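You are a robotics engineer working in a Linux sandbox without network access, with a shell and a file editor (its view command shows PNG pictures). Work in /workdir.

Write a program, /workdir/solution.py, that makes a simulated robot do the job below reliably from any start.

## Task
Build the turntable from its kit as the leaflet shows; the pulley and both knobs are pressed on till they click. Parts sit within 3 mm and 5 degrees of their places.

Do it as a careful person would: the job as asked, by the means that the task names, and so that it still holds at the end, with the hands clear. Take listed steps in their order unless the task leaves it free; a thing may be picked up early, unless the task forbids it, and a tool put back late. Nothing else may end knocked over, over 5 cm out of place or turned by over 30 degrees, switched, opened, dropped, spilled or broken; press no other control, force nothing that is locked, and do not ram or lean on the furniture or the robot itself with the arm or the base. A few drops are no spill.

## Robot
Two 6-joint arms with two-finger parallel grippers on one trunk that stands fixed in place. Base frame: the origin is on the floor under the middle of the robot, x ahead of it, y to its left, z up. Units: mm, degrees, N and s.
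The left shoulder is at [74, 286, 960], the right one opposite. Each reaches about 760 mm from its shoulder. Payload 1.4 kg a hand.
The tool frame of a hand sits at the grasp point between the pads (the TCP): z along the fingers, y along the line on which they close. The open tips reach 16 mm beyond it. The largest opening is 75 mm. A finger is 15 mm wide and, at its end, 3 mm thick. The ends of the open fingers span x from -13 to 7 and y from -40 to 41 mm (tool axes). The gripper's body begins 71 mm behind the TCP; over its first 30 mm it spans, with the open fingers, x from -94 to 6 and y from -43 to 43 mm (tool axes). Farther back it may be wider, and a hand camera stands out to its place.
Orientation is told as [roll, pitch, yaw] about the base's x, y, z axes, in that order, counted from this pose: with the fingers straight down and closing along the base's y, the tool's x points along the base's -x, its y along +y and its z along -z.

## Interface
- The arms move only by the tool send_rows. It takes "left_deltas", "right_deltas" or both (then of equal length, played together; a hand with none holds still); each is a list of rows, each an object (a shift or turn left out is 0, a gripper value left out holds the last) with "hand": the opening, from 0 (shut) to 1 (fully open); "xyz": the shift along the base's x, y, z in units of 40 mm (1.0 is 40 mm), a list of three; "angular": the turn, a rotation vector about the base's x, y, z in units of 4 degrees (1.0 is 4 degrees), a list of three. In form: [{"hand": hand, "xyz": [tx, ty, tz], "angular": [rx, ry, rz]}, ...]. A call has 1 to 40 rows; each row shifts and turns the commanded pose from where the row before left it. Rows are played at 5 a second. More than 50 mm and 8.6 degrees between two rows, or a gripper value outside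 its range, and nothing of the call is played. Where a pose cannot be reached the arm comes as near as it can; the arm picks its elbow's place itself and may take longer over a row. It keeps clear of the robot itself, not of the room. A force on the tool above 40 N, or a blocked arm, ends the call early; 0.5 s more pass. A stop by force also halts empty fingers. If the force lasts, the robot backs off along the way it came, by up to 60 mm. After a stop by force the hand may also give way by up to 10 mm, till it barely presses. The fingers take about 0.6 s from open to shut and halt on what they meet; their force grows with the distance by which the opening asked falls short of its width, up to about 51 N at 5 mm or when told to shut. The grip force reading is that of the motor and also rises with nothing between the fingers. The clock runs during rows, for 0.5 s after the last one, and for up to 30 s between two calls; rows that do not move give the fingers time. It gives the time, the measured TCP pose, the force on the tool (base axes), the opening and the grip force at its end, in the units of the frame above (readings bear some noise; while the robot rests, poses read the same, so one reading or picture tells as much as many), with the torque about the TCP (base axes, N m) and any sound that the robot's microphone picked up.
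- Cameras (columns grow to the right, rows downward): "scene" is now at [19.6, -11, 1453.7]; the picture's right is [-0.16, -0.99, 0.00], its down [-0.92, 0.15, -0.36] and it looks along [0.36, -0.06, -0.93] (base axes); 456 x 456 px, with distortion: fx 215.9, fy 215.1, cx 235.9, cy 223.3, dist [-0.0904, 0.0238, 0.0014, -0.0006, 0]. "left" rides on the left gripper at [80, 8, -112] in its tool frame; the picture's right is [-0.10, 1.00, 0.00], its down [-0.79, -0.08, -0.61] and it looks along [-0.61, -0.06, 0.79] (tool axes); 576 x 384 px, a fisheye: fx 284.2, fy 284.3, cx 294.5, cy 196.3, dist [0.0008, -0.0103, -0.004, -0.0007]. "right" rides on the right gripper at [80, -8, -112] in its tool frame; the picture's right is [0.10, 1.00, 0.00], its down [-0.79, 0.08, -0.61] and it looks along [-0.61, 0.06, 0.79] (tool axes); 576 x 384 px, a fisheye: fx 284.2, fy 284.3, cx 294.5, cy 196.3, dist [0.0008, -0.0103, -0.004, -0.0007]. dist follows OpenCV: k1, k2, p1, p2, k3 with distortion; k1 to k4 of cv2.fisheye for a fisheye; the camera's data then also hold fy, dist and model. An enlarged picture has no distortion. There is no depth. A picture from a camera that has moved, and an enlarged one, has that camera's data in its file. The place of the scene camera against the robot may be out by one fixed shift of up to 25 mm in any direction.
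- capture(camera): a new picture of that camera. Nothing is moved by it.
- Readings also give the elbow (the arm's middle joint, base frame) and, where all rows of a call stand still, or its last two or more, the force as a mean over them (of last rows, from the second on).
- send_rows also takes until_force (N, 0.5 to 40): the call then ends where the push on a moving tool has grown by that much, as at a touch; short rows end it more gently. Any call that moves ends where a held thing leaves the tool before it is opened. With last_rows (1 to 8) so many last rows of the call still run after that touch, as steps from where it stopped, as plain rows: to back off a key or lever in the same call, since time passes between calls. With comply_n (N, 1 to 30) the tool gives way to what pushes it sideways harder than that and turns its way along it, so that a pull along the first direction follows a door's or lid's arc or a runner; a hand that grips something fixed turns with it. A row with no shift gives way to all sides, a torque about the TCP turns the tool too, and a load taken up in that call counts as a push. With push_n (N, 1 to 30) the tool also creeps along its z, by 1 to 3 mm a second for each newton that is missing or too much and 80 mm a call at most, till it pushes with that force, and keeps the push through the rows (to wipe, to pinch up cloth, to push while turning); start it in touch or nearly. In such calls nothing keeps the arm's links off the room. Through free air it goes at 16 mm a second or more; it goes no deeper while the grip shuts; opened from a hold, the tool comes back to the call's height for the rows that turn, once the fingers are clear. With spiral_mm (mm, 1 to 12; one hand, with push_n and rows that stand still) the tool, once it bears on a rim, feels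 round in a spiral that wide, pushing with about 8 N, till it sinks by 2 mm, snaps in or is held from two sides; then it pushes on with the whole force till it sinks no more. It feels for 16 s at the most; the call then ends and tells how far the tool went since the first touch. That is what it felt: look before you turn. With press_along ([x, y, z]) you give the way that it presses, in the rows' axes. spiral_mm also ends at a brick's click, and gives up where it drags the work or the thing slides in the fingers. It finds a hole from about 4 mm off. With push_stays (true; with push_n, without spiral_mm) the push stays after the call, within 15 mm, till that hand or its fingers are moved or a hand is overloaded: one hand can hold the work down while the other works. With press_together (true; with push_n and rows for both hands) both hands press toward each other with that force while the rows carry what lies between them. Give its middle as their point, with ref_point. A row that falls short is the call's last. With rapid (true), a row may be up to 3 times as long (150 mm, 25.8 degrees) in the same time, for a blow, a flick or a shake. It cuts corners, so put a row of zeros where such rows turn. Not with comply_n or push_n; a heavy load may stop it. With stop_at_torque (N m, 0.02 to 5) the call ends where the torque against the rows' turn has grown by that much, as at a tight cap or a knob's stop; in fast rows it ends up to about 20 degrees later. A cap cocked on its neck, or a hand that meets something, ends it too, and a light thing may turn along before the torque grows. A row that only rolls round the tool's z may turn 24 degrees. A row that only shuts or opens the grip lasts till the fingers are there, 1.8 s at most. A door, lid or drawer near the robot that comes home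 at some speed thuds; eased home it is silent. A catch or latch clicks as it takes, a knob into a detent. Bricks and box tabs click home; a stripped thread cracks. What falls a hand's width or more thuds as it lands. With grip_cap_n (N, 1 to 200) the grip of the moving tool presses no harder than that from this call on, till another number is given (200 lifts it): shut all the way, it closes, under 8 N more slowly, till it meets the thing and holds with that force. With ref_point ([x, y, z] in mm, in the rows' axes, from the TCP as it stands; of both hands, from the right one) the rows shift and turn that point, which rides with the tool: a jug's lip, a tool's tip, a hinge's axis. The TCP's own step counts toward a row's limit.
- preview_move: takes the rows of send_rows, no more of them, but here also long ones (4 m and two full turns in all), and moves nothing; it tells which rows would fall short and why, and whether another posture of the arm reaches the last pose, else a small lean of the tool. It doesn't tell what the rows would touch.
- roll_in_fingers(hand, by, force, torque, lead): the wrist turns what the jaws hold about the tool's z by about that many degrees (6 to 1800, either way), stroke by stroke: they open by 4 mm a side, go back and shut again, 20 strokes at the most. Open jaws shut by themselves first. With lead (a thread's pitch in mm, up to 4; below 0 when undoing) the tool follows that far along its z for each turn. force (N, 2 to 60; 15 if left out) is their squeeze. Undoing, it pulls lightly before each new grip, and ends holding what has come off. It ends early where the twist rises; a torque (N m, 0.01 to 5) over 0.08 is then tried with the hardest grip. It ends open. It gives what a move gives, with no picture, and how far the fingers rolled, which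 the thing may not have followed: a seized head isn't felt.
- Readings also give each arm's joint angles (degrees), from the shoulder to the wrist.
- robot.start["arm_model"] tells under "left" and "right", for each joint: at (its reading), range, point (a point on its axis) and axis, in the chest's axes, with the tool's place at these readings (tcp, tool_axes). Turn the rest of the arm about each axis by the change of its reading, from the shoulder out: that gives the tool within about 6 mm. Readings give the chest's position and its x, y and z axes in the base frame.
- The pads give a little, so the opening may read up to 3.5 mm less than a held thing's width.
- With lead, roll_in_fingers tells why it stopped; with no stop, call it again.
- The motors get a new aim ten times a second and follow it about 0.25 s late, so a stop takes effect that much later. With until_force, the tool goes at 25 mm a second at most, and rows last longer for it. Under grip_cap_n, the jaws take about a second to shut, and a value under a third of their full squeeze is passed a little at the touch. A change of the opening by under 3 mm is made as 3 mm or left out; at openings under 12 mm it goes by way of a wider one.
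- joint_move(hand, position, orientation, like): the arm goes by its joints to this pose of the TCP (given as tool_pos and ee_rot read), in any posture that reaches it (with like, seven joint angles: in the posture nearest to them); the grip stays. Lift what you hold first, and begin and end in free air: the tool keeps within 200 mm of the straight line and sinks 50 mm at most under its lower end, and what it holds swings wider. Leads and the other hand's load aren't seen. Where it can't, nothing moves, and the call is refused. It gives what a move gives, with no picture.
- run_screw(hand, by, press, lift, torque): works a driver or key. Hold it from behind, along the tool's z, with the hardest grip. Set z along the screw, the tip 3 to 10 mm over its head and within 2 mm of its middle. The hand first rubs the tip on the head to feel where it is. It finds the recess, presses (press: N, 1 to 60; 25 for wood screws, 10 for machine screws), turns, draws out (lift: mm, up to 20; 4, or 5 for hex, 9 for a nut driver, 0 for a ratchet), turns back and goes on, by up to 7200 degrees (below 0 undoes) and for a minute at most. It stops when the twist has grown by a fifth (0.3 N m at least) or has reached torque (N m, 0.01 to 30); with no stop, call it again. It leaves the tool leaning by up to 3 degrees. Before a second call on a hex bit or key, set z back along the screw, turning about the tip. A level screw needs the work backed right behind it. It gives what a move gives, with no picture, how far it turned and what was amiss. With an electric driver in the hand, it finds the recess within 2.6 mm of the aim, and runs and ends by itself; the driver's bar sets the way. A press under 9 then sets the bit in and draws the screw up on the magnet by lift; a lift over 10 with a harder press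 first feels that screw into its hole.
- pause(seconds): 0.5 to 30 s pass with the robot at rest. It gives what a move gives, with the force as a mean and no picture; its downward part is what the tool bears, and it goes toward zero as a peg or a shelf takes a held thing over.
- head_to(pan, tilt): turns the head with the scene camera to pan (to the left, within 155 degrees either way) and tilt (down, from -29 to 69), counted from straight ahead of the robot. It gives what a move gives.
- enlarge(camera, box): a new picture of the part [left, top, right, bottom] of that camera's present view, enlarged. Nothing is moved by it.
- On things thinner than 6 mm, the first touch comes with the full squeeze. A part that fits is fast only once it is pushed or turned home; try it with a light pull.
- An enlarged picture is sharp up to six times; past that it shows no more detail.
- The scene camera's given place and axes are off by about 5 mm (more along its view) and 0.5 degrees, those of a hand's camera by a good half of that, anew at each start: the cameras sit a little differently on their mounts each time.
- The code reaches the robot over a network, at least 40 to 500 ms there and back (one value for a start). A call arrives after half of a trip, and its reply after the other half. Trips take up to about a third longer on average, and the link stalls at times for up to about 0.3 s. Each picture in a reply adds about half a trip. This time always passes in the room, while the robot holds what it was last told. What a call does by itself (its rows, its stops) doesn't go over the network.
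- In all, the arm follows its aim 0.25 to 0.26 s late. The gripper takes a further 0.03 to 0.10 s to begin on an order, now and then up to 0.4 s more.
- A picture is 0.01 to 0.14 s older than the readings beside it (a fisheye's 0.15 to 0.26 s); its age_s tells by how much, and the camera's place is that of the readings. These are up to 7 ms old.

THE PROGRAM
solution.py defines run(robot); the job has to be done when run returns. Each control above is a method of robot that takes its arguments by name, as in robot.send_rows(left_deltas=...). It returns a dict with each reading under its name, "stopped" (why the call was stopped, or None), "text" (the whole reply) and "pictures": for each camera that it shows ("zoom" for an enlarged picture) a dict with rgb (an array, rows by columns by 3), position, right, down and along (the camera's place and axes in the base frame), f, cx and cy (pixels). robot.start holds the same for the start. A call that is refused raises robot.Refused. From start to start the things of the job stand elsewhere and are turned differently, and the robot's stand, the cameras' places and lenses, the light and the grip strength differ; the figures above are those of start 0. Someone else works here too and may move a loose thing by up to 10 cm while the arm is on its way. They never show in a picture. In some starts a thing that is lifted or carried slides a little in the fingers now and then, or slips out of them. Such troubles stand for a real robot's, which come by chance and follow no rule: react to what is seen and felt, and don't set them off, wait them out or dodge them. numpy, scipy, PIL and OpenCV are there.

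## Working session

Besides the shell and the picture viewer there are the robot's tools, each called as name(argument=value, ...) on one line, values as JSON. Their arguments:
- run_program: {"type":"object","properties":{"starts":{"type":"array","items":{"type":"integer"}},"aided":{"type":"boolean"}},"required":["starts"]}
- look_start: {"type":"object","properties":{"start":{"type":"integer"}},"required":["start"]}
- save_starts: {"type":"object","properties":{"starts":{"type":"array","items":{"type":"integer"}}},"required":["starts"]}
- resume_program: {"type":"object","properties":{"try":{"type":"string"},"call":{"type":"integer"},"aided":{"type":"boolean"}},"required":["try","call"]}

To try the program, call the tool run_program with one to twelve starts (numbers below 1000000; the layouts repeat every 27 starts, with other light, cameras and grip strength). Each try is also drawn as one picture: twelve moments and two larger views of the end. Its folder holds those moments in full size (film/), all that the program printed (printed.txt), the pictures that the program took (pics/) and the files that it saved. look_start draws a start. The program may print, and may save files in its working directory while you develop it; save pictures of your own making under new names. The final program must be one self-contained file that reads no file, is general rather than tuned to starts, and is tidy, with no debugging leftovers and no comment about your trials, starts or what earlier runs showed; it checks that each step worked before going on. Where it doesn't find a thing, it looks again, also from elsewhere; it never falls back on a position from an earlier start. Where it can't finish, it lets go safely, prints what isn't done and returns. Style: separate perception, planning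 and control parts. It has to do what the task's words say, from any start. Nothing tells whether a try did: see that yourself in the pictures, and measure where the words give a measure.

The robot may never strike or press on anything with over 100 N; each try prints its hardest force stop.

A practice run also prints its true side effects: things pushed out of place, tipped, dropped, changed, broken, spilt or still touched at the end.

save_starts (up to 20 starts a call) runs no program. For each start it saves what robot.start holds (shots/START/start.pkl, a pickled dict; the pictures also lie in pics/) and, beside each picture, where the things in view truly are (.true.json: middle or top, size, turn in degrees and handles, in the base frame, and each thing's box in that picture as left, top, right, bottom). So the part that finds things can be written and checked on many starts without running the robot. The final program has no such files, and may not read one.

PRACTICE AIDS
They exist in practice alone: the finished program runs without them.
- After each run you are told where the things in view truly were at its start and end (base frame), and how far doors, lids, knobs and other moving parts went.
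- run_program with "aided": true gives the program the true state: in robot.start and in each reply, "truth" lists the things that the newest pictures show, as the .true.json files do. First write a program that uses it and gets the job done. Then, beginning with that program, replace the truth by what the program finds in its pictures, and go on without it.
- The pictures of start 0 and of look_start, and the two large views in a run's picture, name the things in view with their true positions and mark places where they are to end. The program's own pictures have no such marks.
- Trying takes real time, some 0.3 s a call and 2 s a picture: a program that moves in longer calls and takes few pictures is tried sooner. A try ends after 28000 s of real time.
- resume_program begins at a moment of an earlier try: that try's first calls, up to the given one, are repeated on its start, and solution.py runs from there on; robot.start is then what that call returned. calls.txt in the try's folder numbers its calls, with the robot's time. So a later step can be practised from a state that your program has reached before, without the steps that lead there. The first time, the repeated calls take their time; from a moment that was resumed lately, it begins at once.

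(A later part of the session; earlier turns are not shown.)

View /workdir/v/m.png

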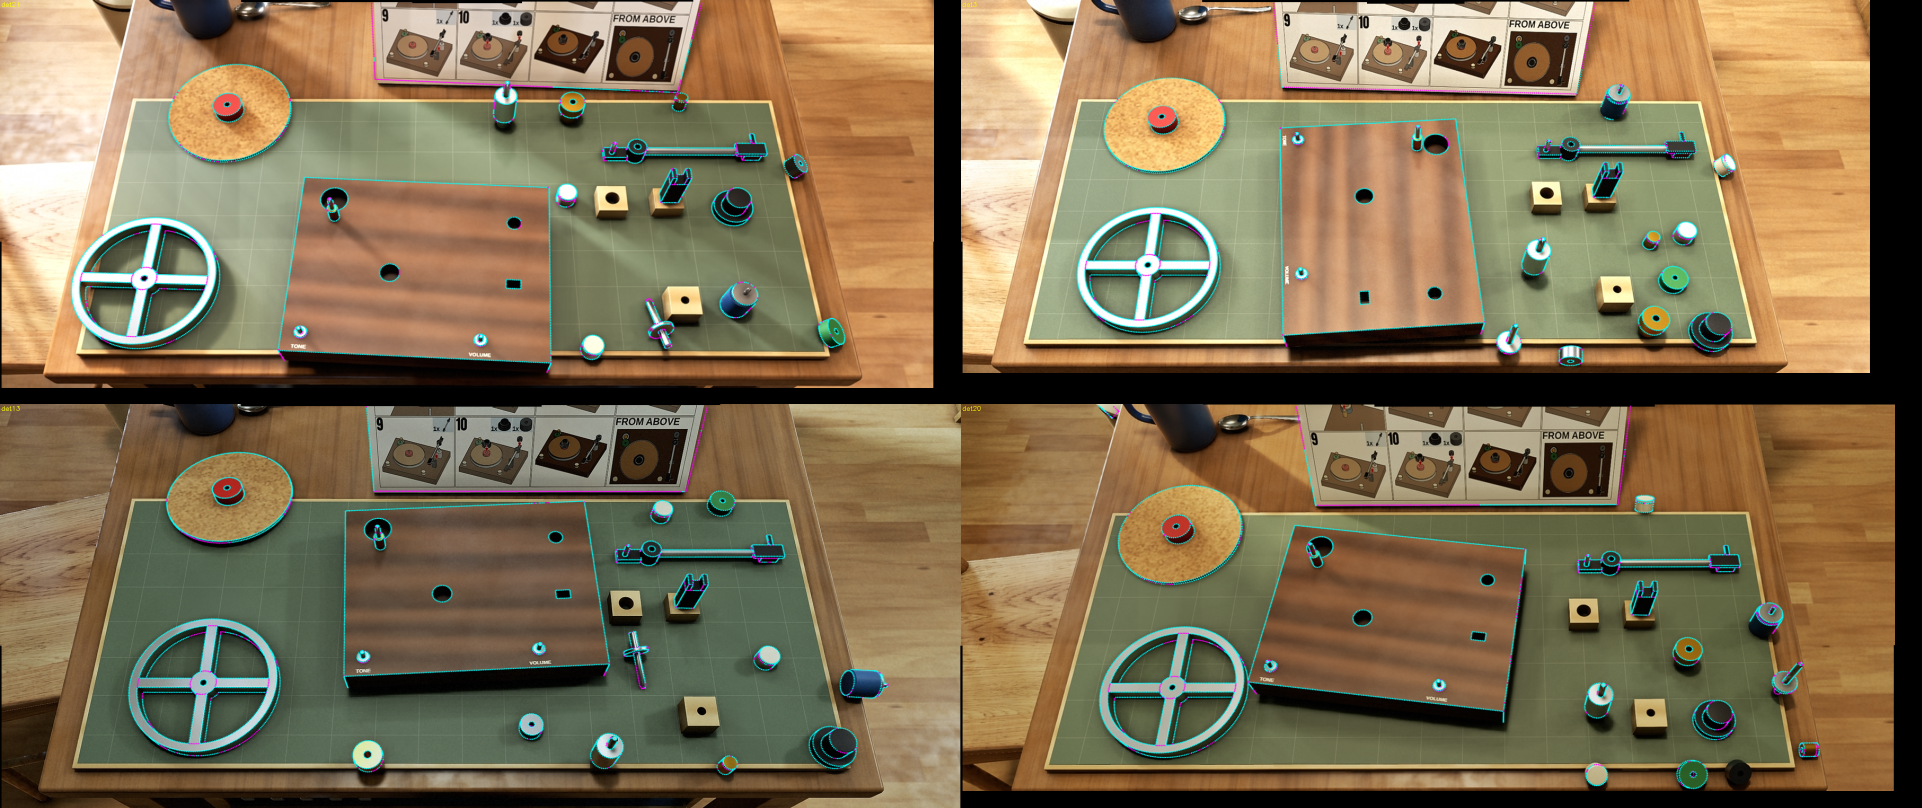

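```bash
cd /workdir && ls && wc -l src/*.py tools/* exp/*
```

```text
exp
layouts
pics
runs
shots
solution.py
src
start0
tools
v
   98 src/a_geometry.py
  140 src/b_camera.py
  179 src/c_shapes.py
  103 src/d_kit.py
  164 src/e_fit.py
   64 src/f_arm.py
  277 src/g_find.py
   44 tools/cal.py
   46 tools/cal_parts.py
   21 tools/cal_plinth.py
   31 tools/det.py
    2 tools/detall.sh
    1 tools/exp.sh
   45 tools/lib.py
   14 tools/mont.py
   32 exp/common.py
   28 exp/e1.py
   20 exp/e2.py
   56 exp/e3.py
   20 exp/e4.py
   38 exp/e5.py
 1423 total
```

```bash
cd /workdir && cat src/a_geometry.py src/b_camera.py src/c_shapes.py
```

```text
from functools import cache, cached_property

import cv2
import numpy as np
from scipy.spatial.transform import Rotation

# ============================================================================
# Geometry. A pose is a 4 x 4 matrix; lengths are in mm.
# ============================================================================

X, Y, Z = np.eye(3)


def unit(v):
    v = np.asarray(v, float)
    return v / np.maximum(np.linalg.norm(v, axis=-1, keepdims=True), 1e-12)


def norm(v):
    return float(np.linalg.norm(v))


def turn(axis, degrees):
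    """Rotation matrix about an axis."""
    return cv2.Rodrigues(unit(axis) * np.radians(degrees))[0]


def turn_by(vector):
    """Rotation matrix of a rotation vector (radians)."""
    return cv2.Rodrigues(np.asarray(vector, float))[0]


def turn_vector(rotation):
    return Rotation.from_matrix(rotation).as_rotvec()


def angle_of(rotation):
    return float(np.degrees(np.arccos(np.clip((np.trace(rotation[:3, :3]) - 1) / 2, -1, 1))))


def angle_between(a, b):
    return float(np.degrees(np.arccos(np.clip(unit(a) @ unit(b), -1, 1))))


def align(a, b):
    """The least rotation that takes direction a to direction b."""
    axis = np.cross(unit(a), unit(b))
    if norm(axis) < 1e-9:
        axis = np.cross(a, X if abs(unit(a)[0]) < 0.9 else Y)
    return turn(axis, angle_between(a, b))


def pose(rotation=None, position=(0, 0, 0)):
    result = np.eye(4)
    if rotation is not None:
        result[:3, :3] = rotation
    result[:3, 3] = position
    return result


def inverse(p):
    result = np.zeros_like(p)
    result[..., :3, :3] = np.swapaxes(p[..., :3, :3], -1, -2)
    result[..., :3, 3] = -(result[..., :3, :3] @ p[..., :3, 3:])[..., 0]
    result[..., 3, 3] = 1
    return result


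def apply(p, points):
    return np.asarray(points, float) @ p[:3, :3].T + p[:3, 3]


def shifted(p, shift):
    result = p.copy()
    result[..., :3, 3] += shift
    return result


def turned_about(p, rotation, point):
    """Pose p after a rotation about a point."""
    return pose(rotation, point - rotation @ point) @ p


def between(a, b, share):
    """The pose that lies the given share of the way from a to b."""
    rotation = turn_by(turn_vector(b[:3, :3] @ a[:3, :3].T) * share) @ a[:3, :3]
    return pose(rotation, a[:3, 3] + (b[:3, 3] - a[:3, 3]) * share)


def yaw_of(p):
    return float(np.degrees(np.arctan2(p[1, 0], p[0, 0])))


def wrap(degrees, period=360):
    return (degrees + period / 2) % period - period / 2


FINGERS_DOWN = np.diag([-1.0, 1.0, -1.0])


# ============================================================================
# Perception: pictures
# ============================================================================

class View:
    """A picture with its lens, and the camera's pose as it is best known."""

    def __init__(self, picture):
        self.rgb = np.ascontiguousarray(picture["rgb"], dtype=np.uint8)
        self.height, self.width = self.rgb.shape[:2]
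        self.focal = np.array([picture["f"], picture.get("fy", picture["f"])], float)
        self.centre = np.array([picture["cx"], picture["cy"]], float) - PIXEL_ORIGIN
        self.lens = picture.get("model")
        self.dist = np.array(picture.get("dist", [0] * 5), float)
        u, _, vt = np.linalg.svd(np.array([picture[k] for k in ("right", "down", "along")]).T)
        self.told = pose(u @ vt, picture["position"])
        self.pose = self.told
        self.covered = None

    @property
    def eye(self):
        return self.pose[:3, 3]

    def pixels_of(self, local):
        """Pixels of points given in the camera's own axes."""
        x, y, z = local[..., 0], local[..., 1], local[..., 2]
        if self.lens == "fisheye":
            r = np.maximum(np.hypot(x, y), 1e-9)
            t = np.arctan2(r, z)
            s = np.minimum(t, 1.4) ** 2
            k = self.dist
            scale = t * (1 + s * (k[0] + s * (k[1] + s * (k[2] + s * k[3])))) / r
            x, y = x * scale, y * scale
        else:
            z = np.maximum(z, 1e-3)
            x, y = x / z, y / z
            if self.lens == "radial":
                k1, k2, p1, p2, k3 = self.dist
                s = x * x + y * y
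                scale = 1 + s * (k1 + s * (k2 + s * k3))
                x, y = (x * scale + 2 * p1 * x * y + p2 * (s + 2 * x * x),
                        y * scale + 2 * p2 * x * y + p1 * (s + 2 * y * y))
        return np.stack([x, y], -1) * self.focal + self.centre

    def project(self, points):
        return self.pixels_of((np.asarray(points, float) - self.eye) @ self.pose[:3, :3])

    def rays(self, pixels):
        """Directions of the lines of sight through pixels."""
        flat = (np.asarray(pixels, float) - self.centre) / self.focal
        if self.lens == "fisheye":
            r = np.maximum(np.linalg.norm(flat, axis=-1, keepdims=True), 1e-9)
            t, k = r, self.dist
            for _ in range(5):
                s = np.minimum(t, 1.4) ** 2
                t = r / (1 + s * (k[0] + s * (k[1] + s * (k[2] + s * k[3]))))
            local = np.concatenate([flat / r * np.sin(t), np.cos(t)], -1)
        else:
            if self.lens == "radial":
                flat = cv2.undistortPoints(flat.reshape(-1, 1, 2), np.eye(3), self.dist).reshape(flat.shape)
            local = unit(np.concatenate([flat, np.ones_like(flat[..., :1])], -1))
        return local @ self.pose[:3, :3].T

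    def on_plane(self, pixels, height):
        rays = self.rays(pixels)
        return self.eye + rays * (height - self.eye[2]) / np.minimum(rays[..., 2:], -1e-3)

    def holds(self, pixels, border=2):
        return ((pixels[..., 0] >= border) & (pixels[..., 0] <= self.width - 1 - border)
                & (pixels[..., 1] >= border) & (pixels[..., 1] <= self.height - 1 - border))

    @cached_property
    def tone(self):
        """Logarithmic colours: contrasts in them are the same in light and in shade."""
        return np.log(cv2.GaussianBlur(self.rgb.astype(np.float32), (0, 0), 0.8) + 16)

    @cached_property
    def steps(self):
        """The structure tensor of the colours, in units of the faintest edge that counts."""
        dx, dy = (cv2.Scharr(self.tone, -1, a, 1 - a, scale=1 / 32) for a in (1, 0))
        dx, dy = (cv2.transform(d, OPPONENT_COLOURS) for d in (dx, dy))
        tensor = np.dstack([cv2.transform(a * b, np.ones((1, 3))) for a, b in ((dx, dx), (dx, dy), (dy, dy))])
        grain = np.median(tensor[::4, ::4, 0] + tensor[::4, ::4, 2])
        return tensor / np.float32(0.02 ** 2 + 4 * min(grain, 0.015 ** 2))

    @cached_property
    def ridges(self):
        """How the brightness bends, in units of the faintest thin line that counts."""
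        grey = self.tone.mean(2)
        return np.dstack([cv2.Sobel(grey, -1, a, 2 - a, scale=-0.25 / 0.012) for a in (2, 1, 0)])

    def edge_strength(self, pixels, normals, thin=False):
        """How strong an edge across the given normal is at each pixel; 1 is barely one."""
        values = sample(self.ridges if thin else self.steps, pixels)
        nx, ny = normals[..., 0].astype(np.float32), normals[..., 1].astype(np.float32)
        across = values[..., 0] * (nx * nx) + values[..., 1] * (2 * nx * ny) + values[..., 2] * (ny * ny)
        along = np.abs(values[..., 0] + values[..., 2] - across)
        if thin:
            return np.maximum(across - 2 * along, 0) ** 2
        return np.maximum(across - 5 * along, 0)


PIXEL_ORIGIN = 0.5
OPPONENT_COLOURS = np.array([[1 / 3, 1 / 3, 1 / 3], [0.8, -0.8, 0], [0.25, 0.25, -0.5]], np.float32)


def sample(image, pixels):
    """Values of an image at an array of places between pixels."""
    flat = np.asarray(pixels, np.float32).reshape(-1, 2)
    count = len(flat)
    flat = np.concatenate([flat, np.zeros((-count % 1024, 2), np.float32)]).reshape(-1, 1024, 2)
    if not count:
        return np.zeros(pixels.shape[:-1] + image.shape[2:], image.dtype)
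    values = cv2.remap(image, flat, None, cv2.INTER_LINEAR, borderMode=cv2.BORDER_REPLICATE)
    return values.reshape((-1,) + image.shape[2:])[:count].reshape(pixels.shape[:-1] + image.shape[2:])


def stitch(tiles):
    """One view from enlarged pictures that were taken from the same place."""
    focal = min(tile.focal[0] for tile in tiles)
    low = np.min([-t.centre / t.focal for t in tiles], 0)
    high = np.max([((t.width - 1, t.height - 1) - t.centre) / t.focal for t in tiles], 0)
    size = tuple(int(n) for n in (high - low) * focal)
    total = np.zeros(size[::-1] + (3,), np.float32)
    weights = np.zeros(size[::-1], np.float32)
    for tile in tiles:
        scale = focal / tile.focal[0]
        shift = -low * focal - tile.centre * scale
        matrix = np.array([[scale, 0, shift[0]], [0, scale, shift[1]]])
        ramps = [np.clip(np.minimum(np.arange(n), np.arange(n)[::-1]), 0.01, 8) for n in (tile.height, tile.width)]
        weight = cv2.warpAffine(np.outer(*ramps).astype(np.float32), matrix, size)
        total += weight[..., None] * cv2.warpAffine(tile.rgb, matrix, size, flags=cv2.INTER_CUBIC,
                                                    borderMode=cv2.BORDER_REPLICATE)
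        weights += weight
    right, down, along, position = tiles[0].told[:3].T
    cx, cy = -low * focal + PIXEL_ORIGIN
    return View({"rgb": np.round(total / np.maximum(weights, 1e-6)[..., None]), "f": focal, "cx": cx, "cy": cy,
                 "right": right, "down": down, "along": along, "position": position})


# ============================================================================
# Shapes: things are built of rods and blocks
# ============================================================================

class Solid:
    """A block, or a rod along its frame's z, with the holes that are cut into it."""

    def __init__(self, frame, half, material, radii=None, holes=(), rims=(True, True)):
        self.frame, self.half, self.material = frame, np.array(half, float), material
        self.radii, self.holes, self.rims = radii, holes, rims
        self._fixed = {}

    def local(self, points):
        return (points - self.frame[:3, 3]) @ self.frame[:3, :3]

    def crossing(self, eye, rays, grow=0.0):
        """Where rays from the eye enter and leave the solid; they miss it if they leave first."""
        origin, rays, half = self.local(eye), rays @ self.frame[:3, :3], self.half + grow
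        steps = np.where(np.abs(rays) < 1e-9, 1e-9, rays)
        a, b = (-half - origin) / steps, (half - origin) / steps
        enter, leave = np.minimum(a, b), np.maximum(a, b)
        if self.radii is None:
            return enter.max(-1), leave.min(-1)
        square = np.maximum(rays[:, 0] ** 2 + rays[:, 1] ** 2, 1e-12)
        middle = -(rays[:, :2] @ origin[:2]) / square
        spread = middle ** 2 - (origin[:2] @ origin[:2] - half[0] ** 2) / square
        spread = np.where(spread > 0, np.sqrt(np.abs(spread)), -1.0)
        return np.maximum(enter[:, 2], middle - spread), np.minimum(leave[:, 2], middle + spread)

    def first_hit(self, eye, rays, grow=0.0):
        """How far along each ray the solid is met, and whether that is inside one of its holes."""
        enter, leave = self.crossing(eye, rays, grow)
        in_hole = np.zeros(len(rays), bool)
        for hole in self.holes:
            a, b = hole.crossing(eye, rays, -grow if grow < 0 else 0.0)
            through = (a <= enter + 3 * abs(grow) + 1e-6) & (enter < b) & (a < b)
            enter = np.where(through, b, enter)
            in_hole |= through
        return np.where((enter < leave - 1e-6) & (enter > 0), enter, np.inf), in_hole

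    def distance(self, points):
        """Signed distance of points from the solid."""
        p = np.abs(self.local(points))
        if self.radii is None:
            out = p - self.half
        else:
            out = np.stack([np.hypot(p[..., 0], p[..., 1]) - max(self.radii), p[..., 2] - self.half[2]], -1)
        result = np.sqrt((np.maximum(out, 0) ** 2).sum(-1)) + np.minimum(out.max(-1), 0)
        for hole in self.holes:
            if hole.radii is not None and hole.radii[0] > 30:
                result = np.maximum(result, hole.radii[0] - np.hypot(p[..., 0], p[..., 1]))
        return result

    def edges(self, eye, spacing, is_hole=False):
        """Runs of points with their tangents: the solid's creases, and its outline from the eye."""
        if spacing not in self._fixed:
            self._fixed[spacing] = [self._placed(run) for run in self._creases(spacing)]
        runs = list(self._fixed[spacing])
        if self.radii is not None and not is_hole:
            runs += [self._placed(run) for run in self._outline(self.local(eye), spacing)]
        for hole in self.holes:
            runs += hole.edges(eye, spacing, True)
        return runs

    def _placed(self, run):
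        return apply(self.frame, run[0]), run[1] @ self.frame[:3, :3].T

    def _creases(self, spacing):
        a, b, c = self.half
        ends = [k for k in (0, 1) if self.rims[k]]
        if self.radii is not None:
            return [circle_run(self.radii[k], (-c, c)[k], spacing) for k in ends]
        corners = [(-a, -b), (a, -b), (a, b), (-a, b)]
        runs = [line_run(corners[i - 1] + ((-c, c)[k],), corners[i] + ((-c, c)[k],), spacing)
                for k in ends for i in range(4)]
        if self.material:
            runs += [line_run(corner + (-c,), corner + (c,), spacing) for corner in corners]
        return runs

    def _outline(self, eye, spacing):
        (low, high), c = self.radii, self.half[2]
        level = low + (high - low) * (eye[2] + c) / (2 * c)
        reach = np.hypot(eye[0], eye[1])
        if abs(level) >= reach:
            return []
        runs = []
        for side in (-1, 1):
            angle = np.arctan2(eye[1], eye[0]) + side * np.arccos(level / reach)
            out = np.array([np.cos(angle), np.sin(angle), 0])
            runs.append(line_run(out * low - c * Z, out * high + c * Z, spacing))
        return runs


def line_run(a, b, spacing):
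    a, b = np.array(a, float), np.array(b, float)
    count = max(1, int(round(norm(b - a) / spacing)))
    return a + np.outer((np.arange(count) + 0.5) / count, b - a), np.tile(unit(b - a), (count, 1))


def circle_run(radius, height, spacing):
    angles = np.linspace(0, 2 * np.pi, max(10, int(2 * np.pi * radius / spacing)), endpoint=False)
    c, s = np.cos(angles), np.sin(angles)
    return np.stack([radius * c, radius * s, 0 * c + height], 1), np.stack([-s, c, 0 * c], 1)


def rod(width, low, high, material, top=None, at=(0, 0), holes=(), rims=(True, True), frame=np.eye(4)):
    """An upright rod; with top, a cone that ends with that width."""
    radii = (width / 2, (width if top is None else top) / 2)
    half = (min(radii), min(radii), (high - low) / 2)
    return Solid(frame @ pose(None, (*at, (low + high) / 2)), half, material, radii, holes, rims)


def block(size, low, high, material, at=(0, 0), holes=(), rims=(True, True), frame=np.eye(4)):
    half = (size[0] / 2, size[1] / 2, (high - low) / 2)
    return Solid(frame @ pose(None, (*at, (low + high) / 2)), half, material, None, holes, rims)


def bore(width, low, high, at=(0, 0), rims=(True, True)):
    return rod(width, low, high, None, at=at, rims=rims)


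TOP, BOTTOM, NEITHER = (False, True), (True, False), (False, False)


class Shape:
    """Solids, and the borders and thin bright lines that are printed on them."""

    def __init__(self, solids, borders=(), lines=()):
        self.solids, self.borders, self.lines = solids, borders, lines
        self.skin = np.concatenate([apply(s.frame, self.rim_points(s)) for s in solids])
        self.core = np.concatenate([apply(s.frame, np.multiply(self.rim_points(s), share))
                                    for s in solids for share in (0.1, 0.7)])
        self.middle = (self.skin.min(0) + self.skin.max(0)) / 2
        self.radius = float(np.linalg.norm(self.skin - self.middle, axis=1).max())

    @staticmethod
    def rim_points(solid):
        a, b, c = solid.half
        if solid.radii is None:
            return [(x, y, z) for x in (-a, a) for y in (-b, b) for z in (-c, c)]
        return np.concatenate([circle_run(r, z, np.pi * r / 8.01)[0] for r, z in zip(solid.radii, (-c, c))])

    def distance(self, points):
        return np.min([solid.distance(points) for solid in self.solids], 0)

    def hides(self, eye, points, grow=-0.06):
        reach = np.linalg.norm(points - eye, axis=1)
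        rays = (points - eye) / reach[:, None]
        along = rays @ (self.middle - eye)
        near = np.flatnonzero(norm(self.middle - eye) ** 2 - along ** 2 < (self.radius + 2) ** 2)
        hidden = np.zeros(len(points), bool)
        for solid in self.solids if len(near) else ():
            hidden[near] |= solid.first_hit(eye, rays[near], grow)[0] < reach[near]
        return hidden

    def edges(self, eye, spacing):
        """Points and tangents of the edges that show from the eye, and which of them are thin lines."""
        runs = [run for solid in self.solids for run in solid.edges(eye, spacing)]
        runs += [line_run(a, b, spacing) for a, b in self.borders]
        steps = sum(len(run[0]) for run in runs)
        runs += [line_run(a, b, 2 * spacing) for a, b in self.lines]
        points, tangents = (np.concatenate(column) for column in zip(*runs))
        shown = ~self.hides(eye, points)
        self.run_ids = np.concatenate([np.full(len(run[0]), k) for k, run in enumerate(runs)])[shown]  # DEV
        return points[shown], tangents[shown], (np.arange(len(points)) >= steps)[shown]

    def faces(self, eye, count):
        """About that many points of the surface that shows from the eye, and their materials."""
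        rng = np.random.default_rng(0)
        sizes = np.array([np.prod(np.sort(solid.half)[1:]) for solid in self.solids])
        aims = [apply(solid.frame, rng.uniform(-1, 1, (int(n), 3)) * solid.half)
                for solid, n in zip(self.solids, np.ceil(3 * count * sizes / sizes.sum()))]
        rays = unit(rng.permutation(np.concatenate(aims)) - eye)
        reach, in_hole = (np.array(column) for column in zip(*[s.first_hit(eye, rays, -0.7) for s in self.solids]))
        first = reach.argmin(0)
        keep = np.flatnonzero(np.isfinite(reach.min(0)) & ~in_hole[first, np.arange(len(rays))])[:count]
        return eye + rays[keep] * reach.min(0)[keep, None], [self.solids[k].material for k in first[keep]]
```

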